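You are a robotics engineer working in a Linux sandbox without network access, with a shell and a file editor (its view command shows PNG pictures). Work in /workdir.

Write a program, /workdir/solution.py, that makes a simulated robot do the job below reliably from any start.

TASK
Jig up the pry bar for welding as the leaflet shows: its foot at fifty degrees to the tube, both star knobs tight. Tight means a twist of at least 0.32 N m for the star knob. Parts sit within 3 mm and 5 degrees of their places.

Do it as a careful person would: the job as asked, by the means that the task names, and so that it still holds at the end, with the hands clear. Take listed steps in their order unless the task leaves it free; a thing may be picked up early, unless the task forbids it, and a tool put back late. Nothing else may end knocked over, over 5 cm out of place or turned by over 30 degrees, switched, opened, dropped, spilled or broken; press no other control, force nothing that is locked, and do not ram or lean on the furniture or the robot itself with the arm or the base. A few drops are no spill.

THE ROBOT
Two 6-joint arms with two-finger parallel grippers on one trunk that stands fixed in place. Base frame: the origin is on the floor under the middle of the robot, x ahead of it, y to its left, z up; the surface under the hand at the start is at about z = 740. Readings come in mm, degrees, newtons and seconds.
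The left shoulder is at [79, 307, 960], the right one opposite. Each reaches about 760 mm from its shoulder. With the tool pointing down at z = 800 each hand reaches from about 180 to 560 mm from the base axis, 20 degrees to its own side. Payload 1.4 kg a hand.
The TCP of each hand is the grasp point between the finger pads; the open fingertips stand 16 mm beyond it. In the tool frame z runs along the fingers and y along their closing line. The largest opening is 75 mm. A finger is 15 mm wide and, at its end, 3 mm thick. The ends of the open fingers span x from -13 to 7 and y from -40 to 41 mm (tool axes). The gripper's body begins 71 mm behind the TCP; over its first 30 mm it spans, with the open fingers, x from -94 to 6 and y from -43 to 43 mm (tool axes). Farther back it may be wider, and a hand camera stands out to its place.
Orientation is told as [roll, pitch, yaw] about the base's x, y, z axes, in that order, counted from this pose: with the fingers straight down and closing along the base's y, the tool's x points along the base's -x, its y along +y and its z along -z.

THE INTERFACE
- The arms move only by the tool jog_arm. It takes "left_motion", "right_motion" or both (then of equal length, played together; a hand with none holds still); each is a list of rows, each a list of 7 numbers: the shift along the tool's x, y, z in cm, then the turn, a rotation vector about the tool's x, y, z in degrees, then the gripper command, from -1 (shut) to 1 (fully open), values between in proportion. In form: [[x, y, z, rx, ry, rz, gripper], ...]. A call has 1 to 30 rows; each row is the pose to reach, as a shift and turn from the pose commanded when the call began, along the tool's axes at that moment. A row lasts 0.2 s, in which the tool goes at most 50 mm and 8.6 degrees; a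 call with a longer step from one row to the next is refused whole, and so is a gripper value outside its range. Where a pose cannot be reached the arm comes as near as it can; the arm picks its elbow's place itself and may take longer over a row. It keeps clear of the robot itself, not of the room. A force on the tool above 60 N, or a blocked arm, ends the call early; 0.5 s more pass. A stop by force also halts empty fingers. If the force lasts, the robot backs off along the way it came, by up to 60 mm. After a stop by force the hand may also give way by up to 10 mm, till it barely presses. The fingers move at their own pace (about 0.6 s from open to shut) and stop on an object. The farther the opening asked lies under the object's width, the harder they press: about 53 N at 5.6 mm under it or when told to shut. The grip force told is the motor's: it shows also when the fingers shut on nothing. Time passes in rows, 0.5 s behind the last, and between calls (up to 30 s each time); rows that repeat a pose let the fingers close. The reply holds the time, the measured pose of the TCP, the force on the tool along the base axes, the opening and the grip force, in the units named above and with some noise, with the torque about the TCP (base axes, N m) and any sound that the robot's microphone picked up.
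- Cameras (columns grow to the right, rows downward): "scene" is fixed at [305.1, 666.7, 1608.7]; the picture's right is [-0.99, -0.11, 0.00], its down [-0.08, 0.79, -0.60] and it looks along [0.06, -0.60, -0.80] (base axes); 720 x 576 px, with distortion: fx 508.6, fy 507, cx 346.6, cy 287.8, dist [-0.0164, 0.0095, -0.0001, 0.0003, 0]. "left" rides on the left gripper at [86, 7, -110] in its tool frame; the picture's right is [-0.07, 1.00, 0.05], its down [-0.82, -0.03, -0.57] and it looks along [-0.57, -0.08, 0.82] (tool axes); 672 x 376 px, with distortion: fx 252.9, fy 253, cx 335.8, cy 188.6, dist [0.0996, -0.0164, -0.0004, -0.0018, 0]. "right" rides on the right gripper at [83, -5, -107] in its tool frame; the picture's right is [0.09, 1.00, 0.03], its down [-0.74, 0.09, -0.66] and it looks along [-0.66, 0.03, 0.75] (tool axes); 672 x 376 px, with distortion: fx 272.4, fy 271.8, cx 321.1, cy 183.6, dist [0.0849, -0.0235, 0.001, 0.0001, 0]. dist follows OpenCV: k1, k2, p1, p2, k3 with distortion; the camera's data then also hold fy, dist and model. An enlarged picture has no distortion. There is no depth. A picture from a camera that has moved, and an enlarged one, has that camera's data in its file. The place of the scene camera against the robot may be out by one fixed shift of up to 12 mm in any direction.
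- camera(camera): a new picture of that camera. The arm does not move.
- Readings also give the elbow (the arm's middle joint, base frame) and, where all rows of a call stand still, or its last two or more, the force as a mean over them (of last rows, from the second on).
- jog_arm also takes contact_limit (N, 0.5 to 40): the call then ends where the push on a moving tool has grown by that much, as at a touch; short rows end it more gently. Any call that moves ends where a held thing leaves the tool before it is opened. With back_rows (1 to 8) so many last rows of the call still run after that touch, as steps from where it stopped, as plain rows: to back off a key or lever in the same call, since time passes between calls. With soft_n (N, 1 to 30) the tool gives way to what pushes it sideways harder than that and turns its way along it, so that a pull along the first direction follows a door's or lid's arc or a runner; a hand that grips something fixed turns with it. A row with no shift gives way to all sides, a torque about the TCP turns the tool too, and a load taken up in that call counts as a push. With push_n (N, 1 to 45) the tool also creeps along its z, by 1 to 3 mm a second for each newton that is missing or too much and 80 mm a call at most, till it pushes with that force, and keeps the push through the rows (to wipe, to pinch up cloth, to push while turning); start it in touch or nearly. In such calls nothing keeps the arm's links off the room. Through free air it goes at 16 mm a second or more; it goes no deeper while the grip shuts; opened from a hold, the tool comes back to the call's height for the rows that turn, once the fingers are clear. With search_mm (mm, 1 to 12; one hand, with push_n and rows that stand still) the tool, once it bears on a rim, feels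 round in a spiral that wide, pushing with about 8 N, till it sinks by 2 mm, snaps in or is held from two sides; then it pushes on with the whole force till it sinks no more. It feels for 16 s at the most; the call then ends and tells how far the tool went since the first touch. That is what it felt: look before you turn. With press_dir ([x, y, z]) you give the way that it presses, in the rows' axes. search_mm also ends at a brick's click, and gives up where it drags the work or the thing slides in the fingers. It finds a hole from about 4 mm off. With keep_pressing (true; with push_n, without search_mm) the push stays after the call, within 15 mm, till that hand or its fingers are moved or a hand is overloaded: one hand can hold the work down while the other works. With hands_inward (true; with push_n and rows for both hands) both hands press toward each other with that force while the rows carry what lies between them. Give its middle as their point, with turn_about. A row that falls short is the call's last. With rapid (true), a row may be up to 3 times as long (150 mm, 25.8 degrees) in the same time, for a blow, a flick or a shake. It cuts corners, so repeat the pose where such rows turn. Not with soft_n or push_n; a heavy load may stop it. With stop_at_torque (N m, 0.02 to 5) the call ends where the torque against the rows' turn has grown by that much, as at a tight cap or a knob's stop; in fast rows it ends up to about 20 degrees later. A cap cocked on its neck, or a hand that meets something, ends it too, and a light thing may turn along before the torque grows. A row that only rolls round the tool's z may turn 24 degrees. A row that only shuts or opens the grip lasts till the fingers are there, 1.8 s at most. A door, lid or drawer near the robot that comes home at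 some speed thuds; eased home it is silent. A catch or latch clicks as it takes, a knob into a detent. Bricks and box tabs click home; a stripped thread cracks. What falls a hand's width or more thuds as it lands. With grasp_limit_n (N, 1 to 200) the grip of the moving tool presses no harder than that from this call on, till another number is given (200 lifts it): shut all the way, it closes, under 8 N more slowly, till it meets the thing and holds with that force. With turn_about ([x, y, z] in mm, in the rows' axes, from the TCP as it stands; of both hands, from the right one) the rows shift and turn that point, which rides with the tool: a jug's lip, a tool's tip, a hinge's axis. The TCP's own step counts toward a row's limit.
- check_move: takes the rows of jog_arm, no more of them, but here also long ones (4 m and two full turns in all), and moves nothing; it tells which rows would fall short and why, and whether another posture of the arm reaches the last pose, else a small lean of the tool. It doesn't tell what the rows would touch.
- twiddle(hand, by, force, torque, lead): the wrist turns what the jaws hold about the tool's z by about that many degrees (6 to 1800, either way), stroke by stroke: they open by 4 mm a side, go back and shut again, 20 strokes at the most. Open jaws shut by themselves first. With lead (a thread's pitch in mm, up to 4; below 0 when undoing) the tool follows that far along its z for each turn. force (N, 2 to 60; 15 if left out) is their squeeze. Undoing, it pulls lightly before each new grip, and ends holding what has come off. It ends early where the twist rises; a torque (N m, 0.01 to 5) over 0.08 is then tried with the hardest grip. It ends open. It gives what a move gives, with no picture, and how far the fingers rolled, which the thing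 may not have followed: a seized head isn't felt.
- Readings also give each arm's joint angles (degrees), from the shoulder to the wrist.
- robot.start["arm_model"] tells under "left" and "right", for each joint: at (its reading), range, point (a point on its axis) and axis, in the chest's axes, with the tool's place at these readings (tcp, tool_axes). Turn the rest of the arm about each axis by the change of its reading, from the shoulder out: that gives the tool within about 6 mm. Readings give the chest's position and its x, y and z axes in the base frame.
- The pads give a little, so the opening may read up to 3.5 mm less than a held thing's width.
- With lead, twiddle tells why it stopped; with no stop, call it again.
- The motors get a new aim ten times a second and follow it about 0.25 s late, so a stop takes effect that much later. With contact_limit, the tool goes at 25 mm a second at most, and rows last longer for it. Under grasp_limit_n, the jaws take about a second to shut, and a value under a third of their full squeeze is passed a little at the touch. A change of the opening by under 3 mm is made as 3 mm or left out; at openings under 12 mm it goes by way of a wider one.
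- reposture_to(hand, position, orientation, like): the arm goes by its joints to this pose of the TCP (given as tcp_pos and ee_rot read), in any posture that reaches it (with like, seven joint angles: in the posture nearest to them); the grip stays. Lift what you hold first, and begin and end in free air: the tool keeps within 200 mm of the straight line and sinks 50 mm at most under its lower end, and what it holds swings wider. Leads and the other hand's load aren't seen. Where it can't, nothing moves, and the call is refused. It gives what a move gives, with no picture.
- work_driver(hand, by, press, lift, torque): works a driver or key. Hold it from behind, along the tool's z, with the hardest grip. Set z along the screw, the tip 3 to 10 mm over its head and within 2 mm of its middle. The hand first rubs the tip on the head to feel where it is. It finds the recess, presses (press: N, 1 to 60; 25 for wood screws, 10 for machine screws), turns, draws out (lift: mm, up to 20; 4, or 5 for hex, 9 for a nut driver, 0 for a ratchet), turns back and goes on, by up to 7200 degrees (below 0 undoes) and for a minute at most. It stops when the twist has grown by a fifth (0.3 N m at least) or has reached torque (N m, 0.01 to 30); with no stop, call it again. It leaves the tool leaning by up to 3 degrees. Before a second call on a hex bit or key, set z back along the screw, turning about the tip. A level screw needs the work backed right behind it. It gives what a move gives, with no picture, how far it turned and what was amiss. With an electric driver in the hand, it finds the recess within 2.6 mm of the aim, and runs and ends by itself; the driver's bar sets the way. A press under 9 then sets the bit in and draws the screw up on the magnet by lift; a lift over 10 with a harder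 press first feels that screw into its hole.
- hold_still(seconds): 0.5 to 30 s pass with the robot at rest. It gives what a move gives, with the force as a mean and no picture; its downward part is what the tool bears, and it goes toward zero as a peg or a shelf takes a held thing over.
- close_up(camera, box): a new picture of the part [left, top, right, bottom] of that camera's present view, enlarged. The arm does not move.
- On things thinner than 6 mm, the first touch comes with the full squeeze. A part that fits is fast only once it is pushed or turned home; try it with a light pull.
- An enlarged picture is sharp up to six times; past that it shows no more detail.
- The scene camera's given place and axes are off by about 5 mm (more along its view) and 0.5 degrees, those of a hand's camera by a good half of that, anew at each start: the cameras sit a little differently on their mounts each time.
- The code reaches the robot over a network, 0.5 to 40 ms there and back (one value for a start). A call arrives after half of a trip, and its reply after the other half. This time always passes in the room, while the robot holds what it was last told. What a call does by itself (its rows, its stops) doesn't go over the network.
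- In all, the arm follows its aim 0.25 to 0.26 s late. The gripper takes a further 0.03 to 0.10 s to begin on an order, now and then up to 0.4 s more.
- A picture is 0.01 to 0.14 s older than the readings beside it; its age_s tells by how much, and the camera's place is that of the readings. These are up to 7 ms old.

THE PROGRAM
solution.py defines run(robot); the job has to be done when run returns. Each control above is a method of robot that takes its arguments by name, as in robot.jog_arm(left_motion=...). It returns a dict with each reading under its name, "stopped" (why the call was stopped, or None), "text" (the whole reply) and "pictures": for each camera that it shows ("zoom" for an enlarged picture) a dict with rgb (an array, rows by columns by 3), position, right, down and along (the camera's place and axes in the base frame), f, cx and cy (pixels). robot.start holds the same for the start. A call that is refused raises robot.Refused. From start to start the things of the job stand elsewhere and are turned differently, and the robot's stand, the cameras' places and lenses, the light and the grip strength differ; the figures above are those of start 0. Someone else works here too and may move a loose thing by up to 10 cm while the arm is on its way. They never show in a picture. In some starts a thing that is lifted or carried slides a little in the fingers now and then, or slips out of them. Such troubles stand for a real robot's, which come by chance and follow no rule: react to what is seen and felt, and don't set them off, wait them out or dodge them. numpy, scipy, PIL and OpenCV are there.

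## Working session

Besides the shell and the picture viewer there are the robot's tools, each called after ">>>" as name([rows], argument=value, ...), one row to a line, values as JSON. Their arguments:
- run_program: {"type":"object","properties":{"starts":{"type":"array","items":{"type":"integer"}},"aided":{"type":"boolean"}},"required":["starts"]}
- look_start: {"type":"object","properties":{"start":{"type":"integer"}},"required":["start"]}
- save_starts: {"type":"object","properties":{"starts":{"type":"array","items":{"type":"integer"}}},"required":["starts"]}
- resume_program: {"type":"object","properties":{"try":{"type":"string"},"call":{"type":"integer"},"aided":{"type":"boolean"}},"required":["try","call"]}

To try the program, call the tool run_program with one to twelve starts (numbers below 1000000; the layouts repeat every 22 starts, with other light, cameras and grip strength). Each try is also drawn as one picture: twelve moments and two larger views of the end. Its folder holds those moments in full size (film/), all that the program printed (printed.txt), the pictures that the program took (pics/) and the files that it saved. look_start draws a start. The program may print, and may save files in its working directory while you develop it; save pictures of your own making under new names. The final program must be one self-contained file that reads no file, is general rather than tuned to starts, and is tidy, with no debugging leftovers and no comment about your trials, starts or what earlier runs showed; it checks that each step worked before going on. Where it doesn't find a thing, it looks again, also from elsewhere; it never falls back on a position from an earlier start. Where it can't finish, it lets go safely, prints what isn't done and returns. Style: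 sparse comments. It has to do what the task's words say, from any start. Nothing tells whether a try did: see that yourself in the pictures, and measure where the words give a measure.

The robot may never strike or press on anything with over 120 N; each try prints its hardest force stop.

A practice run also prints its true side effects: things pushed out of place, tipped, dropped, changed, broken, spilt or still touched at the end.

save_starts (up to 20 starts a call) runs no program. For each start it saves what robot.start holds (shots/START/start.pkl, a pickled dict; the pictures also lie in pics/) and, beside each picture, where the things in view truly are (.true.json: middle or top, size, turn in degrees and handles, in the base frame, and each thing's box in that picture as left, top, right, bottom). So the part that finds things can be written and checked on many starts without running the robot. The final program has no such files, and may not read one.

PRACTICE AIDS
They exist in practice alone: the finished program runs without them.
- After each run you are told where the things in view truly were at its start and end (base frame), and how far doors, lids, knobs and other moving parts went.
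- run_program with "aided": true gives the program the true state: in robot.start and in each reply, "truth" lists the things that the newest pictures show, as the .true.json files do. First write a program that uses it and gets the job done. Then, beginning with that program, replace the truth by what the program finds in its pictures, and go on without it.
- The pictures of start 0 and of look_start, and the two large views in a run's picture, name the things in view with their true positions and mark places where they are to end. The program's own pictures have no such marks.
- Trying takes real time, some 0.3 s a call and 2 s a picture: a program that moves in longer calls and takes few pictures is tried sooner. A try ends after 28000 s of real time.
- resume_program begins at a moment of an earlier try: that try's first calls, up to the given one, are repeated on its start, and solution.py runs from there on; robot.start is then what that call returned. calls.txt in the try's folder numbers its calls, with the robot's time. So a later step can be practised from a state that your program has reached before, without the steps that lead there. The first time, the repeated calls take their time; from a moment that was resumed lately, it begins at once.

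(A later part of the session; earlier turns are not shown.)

```bash
cd /workdir && cat src/d_arm.py src/e_room.py
```

```text
# -------------------------------------------------------------------- arms

class Trouble(Exception):
    """A step did not go as planned."""


OPEN = 75.0
# How far the joints' zeros, the arm's foot, the camera's mount, the sag, the tool and the plate's size may be off.
ERROR_SPREAD = np.r_[0.5, 0.6, 0.7, 3, 1.5, 2, 13, 13, 10, 0.35, 0.5, 0.6, 3, 3, 3, 0.3, 0.3, 0.3,
                     0.1, 0.1, 0.3, 0.2, 1, 2.3, 2.5, 1]
SAG = np.array([0.17, 0.15, 0.62, 0.48])
TRUNK_LEAN = -0.9 * Y
JOINT_PLAY = 0.09


class Arm:
    """One arm: its readings, its moves, and a model of where its hand truly is."""

    def __init__(self, robot, side):
        self.robot, self.side, self.sign = robot, side, 1 if side == "left" else -1
        self.base = np.round(robot.start["chest position"]) + (60, 300 * self.sign, 0)
        self.read(robot.start)
        self.aim, self.opening = self.q, OPEN
        picture = robot.start["pictures"][side]
        self.given_mount = inv(forward(self.base, self.q)) @ camera_pose(picture)
        self.lens = View(picture, np.eye(4), None)
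        self.error, self.fix = np.zeros(len(ERROR_SPREAD)), np.eye(4)
        self.sightings, self.mount_fit = [], None
        self.load, self.grip, self.grip_width = None, None, None
        housing = apply(self.given_mount, box((-12, 12), (-12, 12), (-26, 0)))
        self.fittings = MOTOR + Body.of(housing, rod((-16, 0, -121), housing.mean(0), 6))
        self.fitting_points, self.outline = self.fittings.skin(11), (jaws(OPEN) + self.fittings).skin(18)
        rays = at_height(np.stack(np.meshgrid(np.linspace(-1.05, 1.05, 43), np.linspace(-0.55, 0.55, 23)), -1), 1)
        hidden = jaws(OPEN).hides(apply(self.given_mount, 300 * rays.reshape(-1, 3)), self.given_mount[:3, 3], -4)
        self.window = np.float32(~hidden).reshape(rays.shape[:2])

    def read(self, reply):
        R = Rotation.from_euler("xyz", reply[self.side + "_ee_rot"], degrees=True).as_matrix()
        self.q = inverse(self.base, pose(reply[self.side + "_tcp_pos"], R @ np.diag([-1, 1, -1])))[0]
        self.width = reply[self.side + "_width"]
        self.reply = reply

    def read_picture(self, picture):
        """A picture tells the arm's posture afresh."""
        self.q = inverse(self.base, camera_pose(picture) @ inv(self.given_mount))[0]

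    def foot(self, error):
        return self.fix @ pose(self.base + error[6:9], rot(TRUNK_LEAN + error[9:12]))

    @staticmethod
    def flex(q, error):
        """By how much the joints truly stand off their readings."""
        lift, elbow, pitch = np.moveaxis(np.radians(np.cumsum(q[..., 1:4], -1)), -1, 0)
        swing, none = np.radians(q[..., 4]), 0 * lift
        hand = np.sin(pitch) * np.cos(swing)
        fore = np.sin(elbow - np.radians(FOREARM_BEND)) + 0.3 * hand - 1
        levers = np.stack([none, 1.5 * np.sin(lift) + fore, fore, hand, np.cos(pitch) * np.sin(swing), none], -1)
        drift = nudge(q, error[22:25] + (4.19 * error[3], -0.77 * error[5], -0.77 * error[3]))
        drift /= np.maximum(np.abs(drift).max(-1, keepdims=True) / 8.6, 1)
        return error[:6] + levers * np.r_[0, SAG + error[18:22], 0] + drift

    def frames(self, q, error=None):
        error = self.error if error is None else error
        return self.foot(error) @ np.array(link_frames(0 * X, q + self.flex(q, error)))

    def tool_at(self, q, error=None):
        return self.frames(q, error)[-1]

    @property
    def tool(self):
        return self.tool_at(self.q)

    def mount(self, error=None):
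        error = self.error if error is None else error
        return shifted(turned(self.given_mount, error[15:18], self.given_mount[:3, 3]), error[12:15])

    def joints(self, T, rounds=6):
        """The joint readings that truly bring the tool to these poses, and their margin to the joints' ends."""
        true, margin = inverse(0 * X, inv(self.foot(self.error)) @ T)
        q = true
        for _ in range(rounds):
            q = true - self.flex(q, self.error)
        straight = (np.minimum(q, true)[..., 2] - FOREARM_BEND - 10) / 2
        return q, np.minimum(np.minimum(q - LOW, HIGH - q).min(-1), np.minimum(straight, margin + 1))

    def body(self, q=None, fittings=True):
        frames = self.frames(self.q if q is None else q)
        hand = (jaws(self.width) + (self.fittings if fittings else Body())).moved(frames[-1])
        return sum((link.moved(frame) for link, frame in zip(LINKS, frames)), hand)

    def cargo(self):
        return self.load.shape.body.moved(self.tool @ self.grip) if self.load else Body()

    def note(self, view, fit):
        """Keeps where a picture of a known thing shows the hand's camera to have been."""
        nudged = self.tool_at(view.q + JOINT_PLAY * np.eye(6)) @ inv(self.tool_at(view.q))
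        play = np.c_[apply(nudged, [fit.centre])[:, 0] - fit.centre, rotvec(nudged)]
        whiten = np.linalg.inv(np.linalg.cholesky(fit.covariance + play.T @ play))
        self.sightings.append((view.q, inv(view.T) @ fit.motion, fit.centre, whiten))

    def note_fingers(self, views):
        """Finds the camera's place on the hand from where it sees the open fingers."""
        for view in views:
            view.T, view.robot_body = self.given_mount, Body()
        fingers = Thing("finger", finger_shape(OPEN), np.eye(4))
        fit = Fit([fingers], views, spread=(6, 0.3), reaches=(9, 5, 2.5, 1))
        fit.covariance += np.diag(np.repeat((0.3, 0.3), 3) ** 2)
        self.mount_fit = fit if fit.support > 0.35 else None

    def calibrate(self, origin, size_spread=1e-5):
        """Fits the model to all sightings; returns by what factor the plate is larger than assumed."""
        q, seen, centres, whiten = (np.array(column) for column in zip(*self.sightings))
        self.fix = np.eye(4)

        def misses(x):
            error = x * ERROR_SPREAD
            cameras = self.tool_at(q, error) @ self.mount(error)
            cameras[:, :3, 3] = origin + (cameras[:, :3, 3] - origin) / (1 + error[-1] * size_spread)
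            motion = cameras @ seen
            table = (whiten @ np.c_[apply(motion, centres[:, None])[:, 0] - centres, rotvec(motion)][..., None])[..., 0]
            if self.mount_fit:
                fit = self.mount_fit
                motion = self.mount(error) @ inv(self.given_mount) @ fit.motion
                miss = np.r_[apply(motion, fit.centre) - fit.centre, rotvec(motion)]
                table = np.vstack([table, np.linalg.solve(np.linalg.cholesky(fit.covariance), miss)])
            return table

        x = np.zeros(len(ERROR_SPREAD))
        for tolerance in (1e7, 1e4, 500, 60, 25, 25):
            table = misses(x)
            weight = np.repeat(1 / (1 + (table ** 2).sum(1) / tolerance), 6)
            J = np.stack([(misses(x + step) - table).ravel() / 1e-3 for step in 1e-3 * np.eye(len(x))], 1)
            x = x - np.linalg.solve(J.T @ (J * weight[:, None]) + np.eye(len(x)), J.T @ (weight * table.ravel()) + x)
        self.error = x * ERROR_SPREAD
        return 1 + self.error[-1] * size_spread

    def send(self, path, openings=None, **options):
        """Plays joint waypoints, one a row; returns why the arm stopped early, if it did."""
        path = np.reshape(path, (-1, 6))
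        openings = np.broadcast_to(self.opening if openings is None else openings, len(path))
        for rows in np.array_split(np.arange(len(path)), -(-len(path) // 30)):
            steps = inv(forward(self.base, self.aim)) @ forward(self.base, path[rows])
            motion = np.c_[steps[:, :3, 3] / 10, rotvec(steps), np.clip(2 * openings[rows] / OPEN - 1, -1, 1)]
            self.read(self.robot.jog_arm(**{self.side + "_motion": motion.tolist()}, **options))
            self.aim, self.opening = path[rows[-1]], openings[rows[-1]]
            stopped = self.reply["stopped"] or "out of reach" * ("out of reach" in self.reply["text"])
            if stopped or "push_n" in options:
                self.aim = self.q
                return stopped
        return None

    def rows(self, corners, step=45.0, turn=8.0):
        """Waypoints through the corners of a joint path that start and end gently."""
        fine = np.concatenate([np.linspace(a, b, 30) for a, b in zip([self.aim] + list(corners), corners)])
        tools = forward(self.base, fine)
        distance, angle = gap(tools[:-1], tools[1:])
        clock = np.r_[0, np.cumsum(np.maximum(distance / step, angle / turn) + 1e-9)]
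        count = int(np.ceil(clock[-1] + 0.99))
        pace = np.r_[0.5, np.ones(count - 2), 0.5] if count > 1 else np.ones(1)
        times = np.cumsum(pace) / pace.sum() * clock[-1]
        return np.stack([np.interp(times, clock, column) for column in fine.T], 1)

    def move(self, corners, **options):
        stopped = self.send(self.rows(corners, *((30, 6) if self.load else ())), **options)
        if stopped:
            raise Trouble(f"the {self.side} arm was stopped: {stopped}")

    def line(self, T, step=12.0, **options):
        """Moves the tool straight to a pose, as far as the arm reaches; returns why it stopped early, if it did."""
        distance, angle = gap(self.tool, T)
        q, margin = self.joints(blend(self.tool, T, np.linspace(0, 1, int(max(distance / step, angle / 5)) + 2)))
        return self.send(q[1:max(np.cumprod(margin > min(margin[0] - 1, -2)).sum(), 2)], **options)

    def reach(self, T, tolerance=3.0):
        """Moves the tool straight to a pose and makes up for the joints' lag."""
        stopped, target = self.line(T), self.aim
        for _ in range(4):
            if not stopped and gap(self.tool, self.tool_at(target))[0] > tolerance:
                stopped = self.send(target + np.clip(self.aim - self.q, -1, 1))
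        if stopped:
            raise Trouble(f"the {self.side} arm was stopped: {stopped}")

    def shift(self, shift, turn=0 * X, about=0 * X, **options):
        """Changes the arm's aim by a small step, wherever the tool has got to."""
        aim = self.tool_at(self.aim)
        q, _ = self.joints(np.array([aim, shifted(turned(aim, turn, about), shift)]))
        return self.send(self.rows([self.aim + q[1] - q[0]], 8), **options)

    def open(self, opening):
        self.send(self.aim, min(opening, OPEN))


# -------------------------------------------------------------------- room

BENCH_GUESS = 740.0
AREA = np.array([(130.0, -580), (880, 800)])
WORK_RADIUS = 655.0
JOINT_REACH = np.array([6, 6, 5, 3, 3, 2])
FINGER_SKIN = np.vstack([Body.of(FINGER[0]).skin(3.5), Body.of(*FINGER[1:]).skin(7)])
PALM_SKIN = PALM.skin(11)
LINK_SKINS = [link.skin(28) for link in LINKS]


def jaw_points(width):
    finger = FINGER_SKIN + Y * width / 2
    return np.vstack([finger, finger * (1, -1, 1), PALM_SKIN])


class Room:
    """The two arms, the cameras, and all that is known to stand on the bench."""

    def __init__(self, robot):
        self.robot, self.rng = robot, np.random.default_rng(0)
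        self.arms = [Arm(robot, "left"), Arm(robot, "right")]
        picture = robot.start["pictures"]["scene"]
        self.scene = View(picture, camera_pose(picture), None)
        self.bench = BENCH_GUESS
        self.plate, self.leaflet, self.fixtures, self.parts, self.seated = None, None, [], [], []
        self.berths, self.shapes = {}, {}

    def other(self, arm):
        return self.arms[arm is self.arms[0]]

    def things(self, *left_out):
        """Everything that is known to stand on the bench."""
        left_out += tuple(arm.load for arm in self.arms)
        return [thing for thing in self.fixtures + self.parts if thing not in left_out]

    def standing(self, *left_out):
        return Body(solid for thing in self.things(*left_out) for solid in thing.body.solids)

    def top_at(self, spot):
        """The height of the bench, board or plate under a spot."""
        heights = self.bench + np.arange(0.5, 32)
        solid = sum((thing.body for thing in self.fixtures), Body()).distance(at_height(spot[:2]) + heights[:, None] * Z) < 0
        return self.bench + solid.sum()

    def in_the_way_of(self, arm):
        other = self.other(arm)
        return self.standing() + other.body() + other.cargo() + TRUNK

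    def elbow_room(self, points):
        """How far points lie inside the space that is free of walls: round the robot, and round the jig."""
        xy, side = points[..., :2], self.scene.eye[1]
        own = np.min([xy[..., 1] - min(-440, side), max(440, side) - xy[..., 1], 480 - xy[..., 0]], 0)
        return np.maximum(own, WORK_RADIUS - norm(xy - self.plate.T[:2, 3])) if self.plate else own

    def clearance(self, arm, q, obstacles, floor=None, hand=True):
        """How far the arm and its load stay from everything, itself included, in each of these postures."""
        frames = arm.frames(np.reshape(q, (-1, 6)))
        outline = arm.outline - np.outer(np.sign(arm.outline[:, 1]) * (arm.outline[:, 2] > -58), Y) * (OPEN - arm.width) / 2
        outline = np.vstack([outline, apply(arm.grip, arm.load.shape.skin)]) if arm.load and hand else outline
        outer = apply(frames[-1], outline)
        points = np.concatenate([outer] * hand + [apply(frames[i], LINK_SKINS[i]) for i in (2, 3)], 1)
        gaps = [obstacles.distance(points).min(1), self.elbow_room(points).min(1) + 25,
                points[..., 2].min(1) - (self.bench if floor is None else floor)]
        gaps += [2 * TRUNK.distance(apply(forward(arm.base, np.reshape(q, (-1, 6))), outline)).min(1) - 8]
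        far_out = outer[:, norm(outline + TOOL) > 80]
        gaps += [LINKS[i].distance(apply(inv(frames[i]), far_out)).min(1) + 15 for i in range(3)]
        wrist_reach = (inv(frames[0]) @ frames[4])[:, 0, 3]
        return np.min(gaps + [wrist_reach - 50], 0)

    def path(self, arm, goal, margin):
        """Corners of a joint path to a posture that keeps the margin, or as much of it as its ends allow."""
        obstacles, start = self.in_the_way_of(arm), arm.q
        ends = arm.tool_at(np.array([start, goal]))
        snug = np.minimum(self.clearance(arm, [start, goal], obstacles), margin)

        def free(a, b):
            q = np.linspace(a, b, 4 + int(np.abs(b - a) @ JOINT_REACH / 20))
            for some in (q[::-6], q):
                distance, angle = gap(ends[:, None], arm.tool_at(some)[None])
                need = np.minimum(snug[:, None] - 3 + (distance + angle) * margin / 250, margin).min(0)
                if (self.clearance(arm, some, obstacles) < need).any():
                    return False
            return True

        def exits(length):
            for branches, T in zip(trees, ends):
                for way in (Z, -T[:3, 2]):
                    q, spare = arm.joints(shifted(T, length * way))
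                    q = q if spare > 0 else np.clip(branches[0][0] - (0, length / 7, 0, 0, 0, 0), LOW, HIGH)
                    yield q

        def detours():
            for length in (40, 90, 160):
                yield from exits(length)
            for attempt in range(120):
                via = start + self.rng.uniform(0, 1, 6) * (goal - start) + self.rng.normal(0, 8 + attempt / 4, 6)
                yield np.clip(via + (0, -20, 5, 0, 0, 0), LOW + (4, 4, 27, 4, 4, 4), HIGH - 4)

        trees = [[[start]], [[goal]]]
        if free(start, goal):
            return [goal]
        for via in detours():
            links = [next((branch + [via] for branch in branches[:7] + branches[7:][-3:] if free(branch[-1], via)), None)
                     for branches in trees]
            if all(links):
                return links[0][1:] + links[1][-2::-1]
            for branches, link in zip(trees, links):
                branches += [link] * bool(link)
        return None

    def travel(self, arm, goal):
        """Takes the arm to a posture along a path that touches nothing."""
        corners = self.path(arm, goal, 25) or self.path(arm, goal, 12)
        if not corners:
            raise Trouble(f"the {arm.side} arm finds no free path")
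        arm.fix = np.eye(4)
        arm.move(corners)

    def choose_berth(self, arm, spots):
        """A posture clear of the work that hides few of these spots from the scene camera."""
        q = self.rng.uniform((0, -70, 70, 0, 0, -60), (135, 45, 160, 82, 0, 60), (500, 6)) * (arm.sign, 1, 1, 1, 1, 1)
        q = np.vstack([self.berths.get(arm, q[0]), q])
        hand = apply(arm.tool_at(q), arm.outline)
        compact = (norm((hand - arm.base)[..., :2]).max(1) < 400) & (hand[..., 0].max(1) < 330)
        aside = ((hand[..., 1] * arm.sign).min(1) > 400) & bool(self.plate)
        q = q[compact | aside]
        q = q[self.clearance(arm, q, self.standing() + TRUNK, self.bench + 130) > 35][:70]
        hidden = [arm.body(posture).hides(spots, self.scene.eye, -15).mean() for posture in q]
        return q[np.argmin(hidden + np.minimum(norm(q - arm.q), 50) / 2000 + np.abs(q[:, 0] - 60 * arm.sign) / 3000)]

    def clear_view(self, spots):
        for arm in self.arms:
            self.berths[arm] = self.choose_berth(arm, spots)
            self.park(arm)

    def parked(self, arm):
        return arm.body(self.berths[arm])

    def park(self, arm):
        if np.abs(arm.q - self.berths[arm]).max() > 3:
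            self.travel(arm, self.berths[arm])

    def picture(self, arm, frame):
        """A close-up by an arm's camera, or by the scene camera if no arm is given."""
        reply = self.robot.close_up(camera=arm.side if arm else "scene", box=[float(v) for v in np.ravel(frame)])
        if arm:
            arm.read_picture(reply["pictures"]["zoom"])
        robot_body = sum((a.body(fittings=a is not arm) for a in self.arms), TRUNK)
        return View(reply["pictures"]["zoom"], self.camera(arm).T, robot_body, arm)

    def camera(self, arm):
        if arm is None:
            return self.scene
        arm.lens.T = arm.tool @ arm.mount()
        return arm.lens

    def picture_of(self, arm, points, border=8.0):
        """A close-up of these points with a border in mm, or None if the camera does not face them."""
        lens = self.camera(arm)
        pixels = lens.project(points)
        border = border * lens.f / norm(points - lens.eye).min() + 3
        low, high = np.clip([pixels.min(0) - border, pixels.max(0) + border], 0, lens.size)
        if (high - low).min() < border:
            return None
        half = lens.size / 2 * max(((high - low) / lens.size).max(), 1 / 7)
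        middle = np.clip((low + high) / 2, half, lens.size - half)
        return self.picture(arm, [middle - half, middle + half])

    def viewpoints(self, arm, target, distance, slant, count=1500, above=17.0):
        """Postures in which the hand's camera sees the target over its fingers."""
        angles = self.rng.uniform((-180, 180 - slant[1], -180), (180, 180 - slant[0], 180), (count, 3))
        R = Rotation.from_euler("ZYZ", angles, degrees=True).as_matrix()
        cameras = pose(target - R[..., 2] * self.rng.uniform(*distance, (count, 1)), R @ rot(-above * X))
        q, margin = arm.joints(cameras @ inv(arm.mount()))
        return q[margin > 5]

    def go_to_first(self, arm, postures, floor):
        """Goes to the first of these postures that is free and can be reached."""
        obstacles = self.in_the_way_of(arm)
        free = (q for q in postures[:150] if self.clearance(arm, q, obstacles, floor)[0] > 30)
        for q in itertools.islice(free, 3):
            try:
                self.travel(arm, q)
                return True
            except Trouble:
                continue
        return False

    def outlook(self, arm, cameras, spots):
        """What the hand's camera, from each of these poses, would tell about each spot, as a 3 x 3 matrix."""
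        local, rays = apply(inv(cameras), spots), spots - cameras[:, None, :3, 3]
        free = lookup(arm.window, (local[..., :2] / np.maximum(local[..., 2:], 1) + (1.05, 0.55)) * 20)
        way = unit(rays)
        weight = free * np.minimum(250 / norm(rays), 1.2) ** 2 * np.interp(-way[..., 2], (0.5, 0.75, 0.97, 1), (0, 1, 1, 0.5))
        return weight[..., None, None] * (np.eye(3) - way[..., None] * way[..., None, :])

    def tour(self, arm, spots, count, distance, floor, knowledge):
        """Takes the hand's camera to places that show the spots from many sides, and halts at each."""
        aims = spots[self.rng.integers(len(spots), size=8000)]
        q = self.viewpoints(arm, aims, distance, (5, 50), len(aims))
        q = q[np.abs(q[:, 4]) < 50][:400]
        q = q[self.clearance(arm, q, self.in_the_way_of(arm), floor) > 30] if len(q) else q
        outlooks, chosen = self.outlook(arm, arm.tool_at(q) @ arm.mount(), spots) if len(q) else [], []
        for _ in range(min(count, len(q))):
            best = np.log(np.linalg.det(knowledge + outlooks)).sum(1).argmax()
            knowledge += outlooks[best]
            outlooks[best] = 0
            chosen.append(q[best])
        while chosen:
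            chosen.sort(key=lambda posture: -norm((posture - arm.q) * (2, 1, 1, 1, 1, 1)))
            if self.go_to_first(arm, [chosen.pop()], floor):
                yield

    def likely_spots(self, count):
        side = self.rng.normal((0, 380, 0), (150, 130, 0), (count, 3)) * self.rng.choice([-1, 1], (count, 1))
        spots = at_height(self.plate.T[:2, 3], self.bench + 20) + side @ self.leaflet.T[:3, :3].T
        return spots[((spots[:, :2] > AREA[0]) & (spots[:, :2] < AREA[1])).all(1)]

    def survey(self):
        """Pictures of the bench on both sides of the plate."""
        spots = self.likely_spots(300)
        xs, ys = np.linspace(*AREA[:, 0], 3), np.linspace(*AREA[:, 1], 5)
        views = [self.picture_of(None, box(x, y, [self.bench + 20]), 0) for x in zip(xs, xs[1:]) for y in zip(ys, ys[1:])]
        knowledge = np.tile(0.3 * np.eye(3), (len(spots), 1, 1))
        for arm in self.arms:
            for _ in self.tour(arm, spots, 8, (220, 340), self.bench + 85, knowledge):
                views.append(self.picture(arm, [(0, 0), arm.lens.size]))
            self.park(arm)
        return [view for view in views if view]

    def spot_plate(self):
        """A fit of the plate, at its drawn size, to the scene camera's picture."""
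        height = BENCH_GUESS + PLATE_TOP
        for xs, ys in (((270, 720), (-220, 470)), ((180, 760), (-450, 200)), ((180, 760), (0, 700))) * 2:
            self.clear_view(self.rng.uniform((xs[0], ys[0], height), (xs[1], ys[1], height), (200, 3)))
            view = self.picture_of(None, box(xs, ys, [height]))
            guesses = plate_guesses(view, height) if view else []
            if len(guesses):
                fit = self.refit_plate(seek_plate(view, guesses, 1.0, self.rng))
                if fit.found[0] > 250 and fit.support > 0.5:
                    return fit
        raise Trouble("the jig plate is not to be seen")

    def refit_plate(self, rough):
        view = self.picture_of(None, apply(rough.T, MARK_POINTS))
        return Fit([Plate(rough.T, 1.0)], [view], spread=(20, 5), reaches=(6, 3, 1.5)) if view else rough

    def level_on(self, fit):
        """Levels the room's frame on the plate; its size follows from the guessed height until the arms know better."""
        eye = self.scene.eye
        scale = (eye[2] - BENCH_GUESS - PLATE_TOP) / (eye[2] - fit.T[2, 3])
        seen = pose(eye + (fit.T[:3, 3] - eye) * scale, fit.T[:3, :3])
        level = pose(seen[:3, 3]) @ spin(heading(seen[:3, 0]))
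        self.scene.T, fit.T = level @ inv(seen) @ self.scene.T, level @ inv(seen) @ fit.T
        self.plate = Plate(level, scale)
        whole = self.picture(None, [(0, 0), self.scene.size])
        self.leaflet = seek_leaflet(whole, at_height(level[:2, 3], self.bench), self.rng)
        self.fixtures = [self.plate, self.leaflet]

    def find_plate(self):
        fit = self.spot_plate()
        self.level_on(fit)
        self.clear_view(np.vstack([apply(self.plate.T, MARK_POINTS[::2]), self.likely_spots(150)]))
        self.level_on(max(fit, self.refit_plate(fit), key=lambda each: each.found[0]))

    def sight_plate(self, arm, lost=False):
        """Looks at the plate through the hand's camera and improves the arm's model by it."""
        plate = self.plate
        view = self.picture_of(arm, apply(plate.T, MARK_POINTS * plate.scale), 40 if lost else 5)
        if view is None:
            return None
        if lost:
            turns, shifts = self.rng.normal(0, 3.2, (6000, 3)), self.rng.normal(0, 8, (6000, 3))
            share = self.rng.uniform(0, 1.5, (6000, 1))
            guesses = shifted(turned(plate.T, turns * share, arm.tool[:3, 3]), shifts * share)
            fit = seek_plate(view, guesses, plate.scale, self.rng)
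            fit.motion = fit.T @ inv(plate.T)
        else:
            fit = Fit([plate], [view], self.standing(plate), (3, 1), (3, 1.5, 1))
        if fit.found[0] < (300 if lost else 80) or fit.support < 0.45:
            return None
        arm.note(view, fit)
        return fit

    def learn_arms(self):
        """Looks at the plate from several sides to learn each arm's errors and the plate's size."""
        origin, factors = self.plate.T[:3, 3], []
        for arm in self.arms:
            tried, fingers = [], []
            while len(arm.sightings) < 8 and len(tried) < 16:
                q = self.viewpoints(arm, origin, (230, 400), (5, 50), 4000, 12)
                q = q[np.abs(q[:, 4]) < 55]
                novelty = norm((q[:, None] - tried) * (2, 1, 1, 1, 1.5, 0.6)).min(1) if tried else -norm(q[:, 4:])
                order = np.argsort(-novelty)
                reached = self.go_to_first(arm, q[order], self.bench + 75)
                tried.append(arm.q if reached else q[order[0]])
                if reached and self.sight_plate(arm, lost=True):
                    if len(fingers) < 3:
                        fingers.append(self.picture_of(arm, apply(arm.tool, box((-30, 6), (-48, 48), (-12, 16))), 4))
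                        arm.note_fingers(fingers)
                    factor = arm.calibrate(origin, 0.015)
            if len(arm.sightings) < 4:
                raise Trouble(f"the {arm.side} hand's camera does not find the plate")
            factors.append(factor)
            self.park(arm)
        return factors

    def rescale(self, factor):
        origin = self.plate.T[:3, 3]

        def grown(T):
            return pose(origin + (T[:3, 3] - origin) * factor, T[:3, :3])

        self.scene.T = grown(self.scene.T)
        self.plate = self.fixtures[0] = Plate(self.plate.T, self.plate.scale * factor)
        self.bench = origin[2] - PLATE_TOP * self.plate.scale
        self.shapes = part_shapes(self.plate.scale)
        for arm in self.arms:
            arm.sightings = [(q, inv(grown(inv(seen))), *rest) for q, seen, *rest in arm.sightings]
            arm.calibrate(origin)

    def recalibrate(self, views, landmarks):
        """Improves the arms' models by what these pictures show of known things."""
        for arm in self.arms:
            own = [view for view in views if view.arm is arm]
            for view, thing in itertools.product(own, landmarks):
                fit = Fit([thing], [view], self.standing(thing), (8, 1.5), (12, 6, 3, 1.5))
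                if fit.found[0] > 400 and fit.support > 0.5:
                    arm.note(view, fit)
            arm.calibrate(self.plate.T[:3, 3])
            for view in own:
                view.T = arm.tool_at(view.q) @ arm.mount()
```

```bash
cd /workdir && cat src/f_search.py src/g_plan.py
```

```text
# ------------------------------------------------------------ finding things

MERIT = operator.attrgetter("merit")


def best_views(views, centre, radius, cover, count=6):
    """The pictures that show a place best, each from another side."""
    spots = centre + at_height(np.vstack([circle(radius, 6), circle(radius / 2, 6)]))
    ranked, chosen = [], []
    for view in views:
        inside, ray = view.inside(view.project(spots), 6), view.eye - centre
        if inside.any():
            seen = inside & ~(cover + view.robot_body).hides(spots + 25 * unit(ray), view.eye)
            ranked.append((seen.mean() * min(view.f / norm(ray), 1.6) * min(unit(ray)[2] / 0.6, 1) ** 2, view, inside))
    for quality, view, inside in sorted(ranked, key=lambda row: -row[0]):
        shown = np.any([inside & False] + [other for earlier, other in chosen if norm(earlier.eye - view.eye) < 3], 0)
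        if quality > 0.2 and (inside & ~shown).mean() > 0.2:
            chosen.append((view, inside))
    return [view for view, _ in chosen[:count]]


def plausible(shape, floor, known, centre):
    """A penalty for poses that sink into something or hang in the air."""
    near = known.between(centre, centre + Z, shape.radius + 60)
    probes = shape.skin[distinct(shape.skin, 30, shape.radius / 2.5)]

    def penalty(poses):
        points = apply(poses, probes)
        lowest = np.minimum(points[..., 2] - floor, near.distance(points, 20)).min(1)
        return 0.02 * np.maximum(-lowest - 3, 0) + 0.005 * np.clip(lowest - 5, 0, 15)

    return penalty


def resting_poses(room, shape, spot, leeway, count):
    """Random poses near a spot, most of them lying flat on whatever is there."""
    rng = room.rng
    rests, tilts = (np.array(column) for column in zip(*shape.rests))
    R = rests[rng.choice(len(rests), count, p=tilts / tilts.sum()), :3, :3]
    R[::4], R[1::4] = rot(rng.normal(0, 300, (len(R[::4]), 3))), np.eye(3)
    R[::3] = rot(rng.normal(0, 10, (len(R[::3]), 3))) @ R[::3]
    R = rot(rng.uniform(0, 360, (count, 1)) * Z) @ R
    poses = pose(spot + rng.normal(0, leeway, (count, 3)) - R @ shape.centre, R)
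    lowest = (poses[:, 2, :3] @ shape.corners.T).min(1) + poses[:, 2, 3]
    poses[1::2, 2, 3] += room.top_at(spot) - lowest[1::2]
    return poses


def match(room, kind, shape, poses, views, known):
    """The best fit of a thing that can be reached from some rough poses; its merit tells how sure it is."""
    centres = apply(poses, [shape.centre])[:, 0]
    spot, turn = centres.mean(0), min(300 / shape.radius, 10)
    leeway = 15 + np.percentile(norm(centres - spot), 90)
    gallery = Gallery(kind, shape, spot, best_views(views, spot, shape.radius, known), known, leeway)
    penalty = plausible(shape, room.bench, known, spot)
    stages = [(70, 25, 3.5, 1.3 * turn), (35, 30, 2.5, turn), (16, 40, 1.6, 0.7 * turn), (8, 50, 1, 0.4 * turn),
              (3, 60, 0.6, 0.25 * turn)]
    poses, scores = climb(lambda tried: gallery.score(tried) - penalty(tried), poses, stages, room.rng, shape)
    things = [Thing(kind, shape, T) for T in poses]
    for thing, score in zip(things, scores):
        if score > max(0.12, 0.85 * scores[0]):
            near = best_views(views, thing.centre, shape.radius, known)
            fit = Fit([thing], near, known, slack=1.0)
            thing.T = fit.T
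            sunk = (known.distance(apply(fit.T, shape.filling[0][:100])) < -2).mean()
            support = fit.found.sum() / (fit.expected.sum() + 0.6 * shape.aspects[3].mean())
            thing.merit = support + 0.4 * min(score, 0.5) - 2 * sunk - max(0.3 - thing.paint_share(near, known), 0)
    return max(things, key=MERIT)


KIT = {"block": 1, "strap": 2, "saddle": 2, "pin": 3, "tube": 1, "knob": 2, "chill": 1, "foot": 1, "sleeve": 1}


class Search:
    """Looks for things in some pictures of a part of the bench."""

    def __init__(self, room, views, area=AREA):
        self.room, self.views = room, views
        low, high = at_height(area[0], room.bench - 4), at_height(area[1], room.bench + 104)
        self.evidence = Evidence(views, low, high, room.leaflet.body)
        for thing in room.things(room.leaflet):
            self.evidence.explain(thing)

    def within(self, reach, height=-9.0):
        """A test for spots that lie over or near the things known so far."""
        known, bench = self.room.standing(self.room.leaflet), self.room.bench

        def test(spots):
            near = known.distance(at_height(spots[:, :2], bench + 10), reach + 1) < reach
            return near & (np.minimum(known.distance(spots, 15), spots[:, 2] - bench) > height) if height > 0 else near

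        return test

    def proposals(self, kind, shape, reach):
        """Sets of rough poses: at blobs of the thing's colour, at dark holes, and along level edges."""
        room, evidence, wanted = self.room, self.evidence, self.within(reach)
        if kind in COLOURS:
            for spot in evidence.blobs(COLOURS[kind], shape.radius, wanted, 10):
                yield resting_poses(room, shape, spot, 3 + shape.radius / 7, int(4 * shape.radius ** 2))
        if shape.mouths:
            for spot in evidence.blobs(hollow, 14, self.within(reach, 10), 20):
                R = rot(room.rng.normal(0, 6, (2000, 3))) @ rot(room.rng.uniform(0, 360, (2000, 1)) * Z)
                yield pose(spot + room.rng.normal(0, (1.5, 1.5, 4), (2000, 3)) - R @ shape.mouths[1], R)
        rests = [T for T, tilt in shape.rests if tilt > 12] + [np.eye(4)]
        flips = turned(np.eye(4), np.array([0 * X, 180 * X, 180 * Y, 180 * Z]), shape.centre)
        for T in evidence.level_poses(shape, rests, room.bench + np.r_[-4, 45], wanted, 12, room.rng):
            yield T @ flips
        if kind not in COLOURS:
            for spot in evidence.blobs(dusky, min(shape.radius, 50), self.within(reach, 10), 8):
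                yield resting_poses(room, shape, spot, 3 + shape.radius / 7, 15000)

    def part(self, kind, reach, sure):
        """The likeliest further part of a kind, no farther than the reach from the things known."""
        room, shape = self.room, self.room.shapes[kind]
        best, known = Thing(kind, shape, room.plate.T), room.standing()
        for poses in self.proposals(kind, shape, reach):
            thing = match(room, kind, shape, poses, self.views, known)
            if 0.45 < thing.merit < 0.85:
                again = match(room, kind, shape, resting_poses(room, shape, thing.centre, 7, 6000), self.views, known)
                thing = max(thing, again, key=MERIT)
            best = max(best, thing, key=MERIT)
            if best.merit > sure:
                break
        return best

    def board(self, shapes, sure):
        """Finds a board, of one of these shapes, that lies flat on the bench."""
        room, known, flat = self.room, self.room.standing(), np.diag([0.01, 0.01, 100, 1e4, 1e4, 0.1])
        for _ in range(3):
            found = []
            for shape in shapes:
                heights = room.bench + np.r_[-6, 6]
                seeds = self.evidence.level_poses(shape, [np.eye(4)], heights, self.within(400), 4, room.rng)
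                for T, turn in itertools.product(seeds, (0, 180)):
                    board = Thing("board", shape, pose(at_height(T[:2, 3], room.bench)) @ spin(heading(T[:3, 0]) + turn))
                    views = best_views(self.views, board.centre, 120, known)
                    fit = Fit([board], views, known, flat, (10, 5, 2), [3.0 * bool(view.arm) for view in views])
                    board.T, board.merit = fit.T, fit.found.sum() / (fit.expected.sum() + 1000)
                    found += [board] * int(board.merit > sure)
            if found:
                return self.accept(max(found, key=MERIT), room.fixtures)
        return None

    def accept(self, thing, among):
        among.append(thing)
        self.evidence.explain(thing)
        return thing

    def parts(self, sure):
        """Adds the missing parts that it is sure of; returns the best guesses for the others."""
        guesses = []
        for reach in (150, 400):
            guesses = []
            for kind in missing_kinds(self.room):
                if not any(guess.kind == kind for guess in guesses):
                    thing = self.part(kind, reach, sure)
                    self.accept(thing, self.room.parts) if thing.merit > sure else guesses.append(thing)
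        return guesses


def missing_kinds(room):
    return [kind for kind, count in KIT.items() for _ in range(count - sum(part.kind == kind for part in room.parts))]


# ---------------------------------------------------------------- planning

ROUND = spin(np.arange(0, 360, 15.0))
# The poses of a part that cannot be told from the plain one.
SYMMETRY = {"pin": ROUND, "chill": ROUND, "saddle": ROUND[::12], "knob": ROUND[::4],
            "sleeve": np.vstack([ROUND, turned(ROUND, 180 * X, 17 * Z)])}
# How far each part goes down between first meeting the jig and sitting in its place.
DEPTH = {"chill": 12, "saddle": 12, "pin": 13, "block": 12, "tube": 17, "sleeve": 20, "foot": 35, "strap": 23, "knob": 13}
WEIGHT = {"tube": 4.0, "foot": 6.5, "block": 4.0, "strap": 2.0, "saddle": 1.5}
# The ways in which the jaws can close on a part, each with the spots to close on.
PINCHES = {
    "pin": [(Y, box([0], [0], (-7, 6, 16, 26)))],
    "chill": [(Y, box([0], [0], (-6.5, 7.5))), (Z, [(11, 0, 7)])],
    "saddle": [(X, [(0, 0, 8), (0, 19, 8), (0, 24, 20), (0, 0, -6.5)]), (Y, box((0, 7), [0], (7, 14, 21))),
               (Y, box((-6, 0, 6), [24], [21]))],
    "block": [(rot(-3 * Z) @ Y, box((0, 13, 26, 40), [0], (7, 19))), (Z, box((0, 17, 34, 52), (-10, 10), [13]))],
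    "tube": [(Y, box((-125, -94, -62, -36, -12), [0], [10])), (Z, box((-94, -62, -30), (-12, 12), [10]))],
    "sleeve": [(Y, box([0], [0], (17, 28))), (Z, [(0, 0, 17)])],
    "foot": [(Y, box((16, 31), [-12], (5, 22, 39))), (rot(6.75 * Z) @ Y, box((52, 69), [-10], (5, 22, 39))),
             (Z, box((36, 52, 68), [-10], [22]))],
    "strap": [(X, box([0], (-30, -10, 10, 34), [40])), (X, box([0], [36], (8, 24))), (Z, box([0], (-35, -14, 14), [40]))],
    "knob": [(Y, [(0, 0, 15)]), (X, [(0, 0, 15)]), (Z, [(13, 0, 15)])],
}
PAD = np.array([(x, 0, TIP - z) for z in np.r_[1:27:2, 29:66:4] for x in np.arange(5, -6.5 - 0.9 * z, -2 - 3 * (z > 27))])
PLAY = 8.0

Hold = collections.namedtuple("Hold", "cost grip width pose")
Route = collections.namedtuple("Route", "cost legs pose", defaults=[None])


def symmetry(kind, scale):
    poses = SYMMETRY.get(kind, ROUND[:1])
    return pose(poses[:, :3, 3] * scale, poses[:, :3, :3])


def pinches(kind, shape, scale):
    """The sound grips on a part: what speaks against each, the tool's pose in the part's frame, and the width."""
    rows, weight = [], shape.filling[0].mean(0)
    turns = (rot(np.outer(np.arange(0, 360, 15), Y))[:, None] @ rot([0 * Z, 180 * Z])).reshape(-1, 3, 3)
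    depths = pose(np.outer(np.array([2.5, 6, 11]) - TIP, Z))
    for way, spots in PINCHES[kind]:
        for spot in np.multiply(spots, scale):
            on_axis = len(SYMMETRY.get(kind, ())) > 1 and norm(spot[:2]) == 0
            R = rot(align(Y, way) * (way[1] < 1)) @ turns[::1 + on_axis]
            grips = (pose(spot, R)[:, None] @ depths).reshape(-1, 4, 4)
            solids = shape.body.solids[:2] if kind == "saddle" and spot @ way > 20 else shape.body.solids
            first, last = Body(solids).span(apply(grips, PAD), way)
            low, high = first.min(1, keepdims=True), last.max(1, keepdims=True)
            give = 1.2 + 3 * (0.9 < way[1] < 1)
            touch = (first < low + give) & (last > high - give) & (PAD[:, 2] > -12)
            if kind in ("pin", "chill", "sleeve") and way[2] == 0:
                touch &= np.abs(apply(grips, PAD)[..., 0]) < 1.5
            count = touch.sum(1, keepdims=True) + 1e-6
            middle = touch @ PAD / count
            spread = (norm(PAD - middle[:, None]) * touch).sum(1) / count[:, 0] + 1e-6
            lever = norm(np.cross(apply(grips, middle[:, None])[:, 0] - weight, way))
            grips = shifted(grips, (low + high) / 2 * way)
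            cost = (5 + WEIGHT.get(kind, 0.8) * lever / 12) / spread + 1.5 * way[2]
            sound = (spread > 1.5) & (high - low < OPEN - PLAY)[:, 0] & (shape.body.distance(apply(grips, PALM_SKIN)).min(1) > 5)
            rows += zip(cost[sound], grips[sound], (high - low)[sound, 0])
    return [np.array(column) for column in zip(*rows)]


def hand_cloud(arm, widths):
    """Points on the hand at each of these openings, and the room that each point wants."""
    shut = np.vstack([jaw_points(0), arm.fitting_points])
    opened = np.vstack([jaw_points(1), arm.fitting_points]) - shut
    return np.float32(shut + np.multiply.outer(widths, opened)), 0.035 * norm(shut - TIP * Z)


def slack(arm, tools, widths, obstacles, floor=-np.inf):
    """How much more room than it wants the hand has at each of these poses."""
    cloud, wanted = hand_cloud(arm, np.broadcast_to(widths, len(tools)))
    spare = np.full(len(tools), 8.0)
    for step in (9, 1):
        i = np.flatnonzero(spare > -3)
        points = apply(np.float32(tools[i]), cloud[i, ::step])
        spare[i] = (np.minimum(obstacles.distance(points, 14), points[..., 2] - floor) - wanted[::step]).min(1)
    return spare


def shortfall(value, enough, unit_size, least):
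    return np.where(value < least, np.inf, (np.maximum(enough - value, 0) / unit_size) ** 2)


def backed(tool, distance):
    return tool @ pose(-distance * Z)


def varied(holds, count):
    """The best holds that differ from each other."""
    holds = sorted((hold for hold in holds if hold.cost < np.inf), key=COST)
    grips = np.reshape([hold.grip for hold in holds], (-1, 4, 4))
    return [holds[i] for i in distinct((grips[:, :3] * (25, 0, 30, 1)).reshape(-1, 12), count, 9.5)]


COST = operator.attrgetter("cost")


class Planner:
    """Chooses the grips by which a part gets from where it is to its place, from hand to hand if need be."""

    def __init__(self, room, kind):
        self.room, self.kind, self.shape = room, kind, room.shapes[kind]
        self.costs, self.grips, self.widths = pinches(kind, self.shape, room.plate.scale)
        self.symmetry = symmetry(kind, room.plate.scale)

    def holds(self, arm, poses, obstacles, placing, held=None):
        """The holds that an arm can have on the part at any of these poses: with any grip, or with the one it has."""
        costs, grips, widths = (np.array([value]) for value in held[:3]) if held else (self.costs, self.grips, self.widths)
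        leeway = 3.0 * bool(held)
        tools = shifted(poses, leeway * Z)[:, None] @ grips
        s, g = np.nonzero((tools[..., 2, 2] < 0.1) & (inverse(arm.base, tools)[1] > -15))
        if not len(s):
            return []
        tools, openings = tools[s, g], widths[g] + PLAY
        q, margin = arm.joints(np.array([tools, shifted(tools, (DEPTH[self.kind] + 12) * Z), backed(tools, 35)]), 3)
        margin = (margin + [[0], [2], [2]]).min(0)
        elevation = unit((tools @ arm.given_mount - tools)[:, :3, 3])[:, 2]
        cost = costs[g] + (angle_between(tools[:, :3, 2], -Z) / 50) ** 2 + shortfall(margin, 7, 5, 0.5 - leeway)
        cost += shortfall(elevation, 0.55, 0.3 if placing else 0.5, -0.2)
        i = np.flatnonzero(cost < np.inf)
        cost[i] += shortfall(slack(arm, tools[i], openings[i], obstacles, self.room.bench), 3.5, 2.5, -0.5 - leeway / 2)
        i = np.argsort(cost)[:np.isfinite(cost).sum()]
        i = i[np.unique(g[i] * 4 + s[i] % 4, return_index=True)[1]]
        if len(i):
            gaps = self.room.clearance(arm, q[:, i], obstacles + self.room.parked(self.room.other(arm)), hand=False)
            cost[i] += shortfall(gaps.reshape(3, -1).min(0), 30, 14, 3 - leeway)
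            cost[i] += shortfall(slack(arm, backed(tools[i], 20), openings[i], obstacles), 2, 2.5, -1 - leeway / 2)
        return sorted((Hold(cost[k], grips[g[k]], widths[g[k]], poses[s[k]]) for k in i if cost[k] < np.inf), key=COST)

    def partners(self, arm, hold, others):
        """What it costs to join a hold with each of the other hand's, and that hand's grip in doing so."""
        taker = self.room.other(arm)
        grips = self.symmetry[:, None] @ np.array([other.grip for other in others])
        widths = np.array([other.width for other in others]) + PLAY
        local = inv(hold.grip) @ grips
        s, g = np.nonzero(local[..., 2, 2] < 0.6)
        cost = np.full(grips.shape[:2], np.inf)
        cost[s, g] = 4 + shortfall(slack(taker, local[s, g], widths[g], jaws(hold.width + 3) + arm.fittings), 6, 2.5, 0.5)
        return cost.min(0), grips[cost.argmin(0), np.arange(len(others))]

    def meeting(self, arm, grip, other_grip):
        """A pose in the air, low over the work, at which both hands can have these grips on the part."""
        room, hands = self.room, ((arm, grip), (self.room.other(arm), other_grip))
        spots = room.rng.uniform((300, -150, room.bench + 90), (540, 200, room.bench + 280), (12000, 3))
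        R = Rotation.from_quat(room.rng.normal(size=(len(spots), 4))).as_matrix()
        poses = pose(spots - R @ self.shape.centre, R)
        for hand, held in hands:
            poses = poses[inverse(hand.base, poses @ held)[1] > 4]
        if not len(poses):
            return None
        q, margin = zip(*[hand.joints(np.array([poses @ held, backed(poses @ held, 60)]), 2) for hand, held in hands])
        centres = apply(poses, [self.shape.centre])[:, 0]
        cost = shortfall(np.min(margin, (0, 1)), 18, 8, 3) + centres[:, 2] / 60 + norm(centres - room.plate.centre) / 100
        cost += sum(np.maximum((poses @ held)[:, 2, 2], 0) for _, held in hands)
        obstacles = room.standing() + TRUNK
        for i in np.argsort(cost)[:min(80, np.isfinite(cost).sum())]:
            if obstacles.distance(apply(poses[i], self.shape.skin)).min() > 30 and all(
                    room.clearance(hand, q[k][:, i], obstacles).min() > 25
                    and room.clearance(hand, q[k][:, i], room.other(hand).body(q[1 - k][0, i]), hand=False).min() > 20
                    for k, (hand, _) in enumerate(hands)):
                return poses[i]
        return None

    def extended(self, route, others):
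        """The routes that go on from this one by handing the part over."""
        arm, hold = route.legs[-1]
        costs, grips = self.partners(arm, hold, others) if others else ((), ())
        return [Route(route.cost + cost + other.cost, route.legs + [(self.room.other(arm), other._replace(grip=grip))])
                for cost, grip, other in zip(costs, grips, others) if cost < np.inf]

    def routes(self, starts, ends):
        """Chains of holds that lead from a starting hold to a final one, the cheapest first."""
        found, chains = [], []
        for arm, holds in starts.items():
            final = {hold.grip.tobytes(): hold for hold in ends[arm][::-1]}
            found += [Route(hold.cost + end.cost, [(arm, hold)], end.pose)
                      for hold in holds if (end := final.get(hold.grip.tobytes()))]
            chains += [Route(hold.cost, [(arm, hold)]) for hold in varied(holds, 14)]
        finals = {arm: varied(holds, 40) for arm, holds in ends.items()}
        free = varied(map(Hold, self.costs, self.grips, self.widths, self.grips), 120)
        for _ in range(3):
            bound = min([chain.cost for chain in chains], default=np.inf) + 5
            yield from sorted((route for route in found if route.cost < bound), key=COST)[:6]
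            found = [route for route in found if route.cost >= bound]
            found += [route for chain in chains for route in self.extended(chain, finals[self.room.other(chain.legs[-1][0])])]
            yield from sorted((route for route in found if route.cost < bound + 6), key=COST)[:6]
            found = [route for route in found if route.cost >= bound + 6]
            longer = {id(route.legs[-1][1].pose): route for route in sorted(
                (route for chain in chains for route in self.extended(chain, free)), key=COST, reverse=True)}
            chains = sorted(longer.values(), key=COST)[:30]
        yield from sorted((route for route in found if route.cost < np.inf), key=COST)[:20]

    def route(self, starts, ends):
        """The cheapest route whose handovers can be reached, with the pose to which the part goes first."""
        for route in self.routes(starts, ends):
            meetings = [self.meeting(arm, a.grip, b.grip) for (arm, a), (_, b) in zip(route.legs, route.legs[1:])]
            if all(meeting is not None for meeting in meetings):
                return route._replace(pose=meetings[0]) if meetings else route
        return None
```

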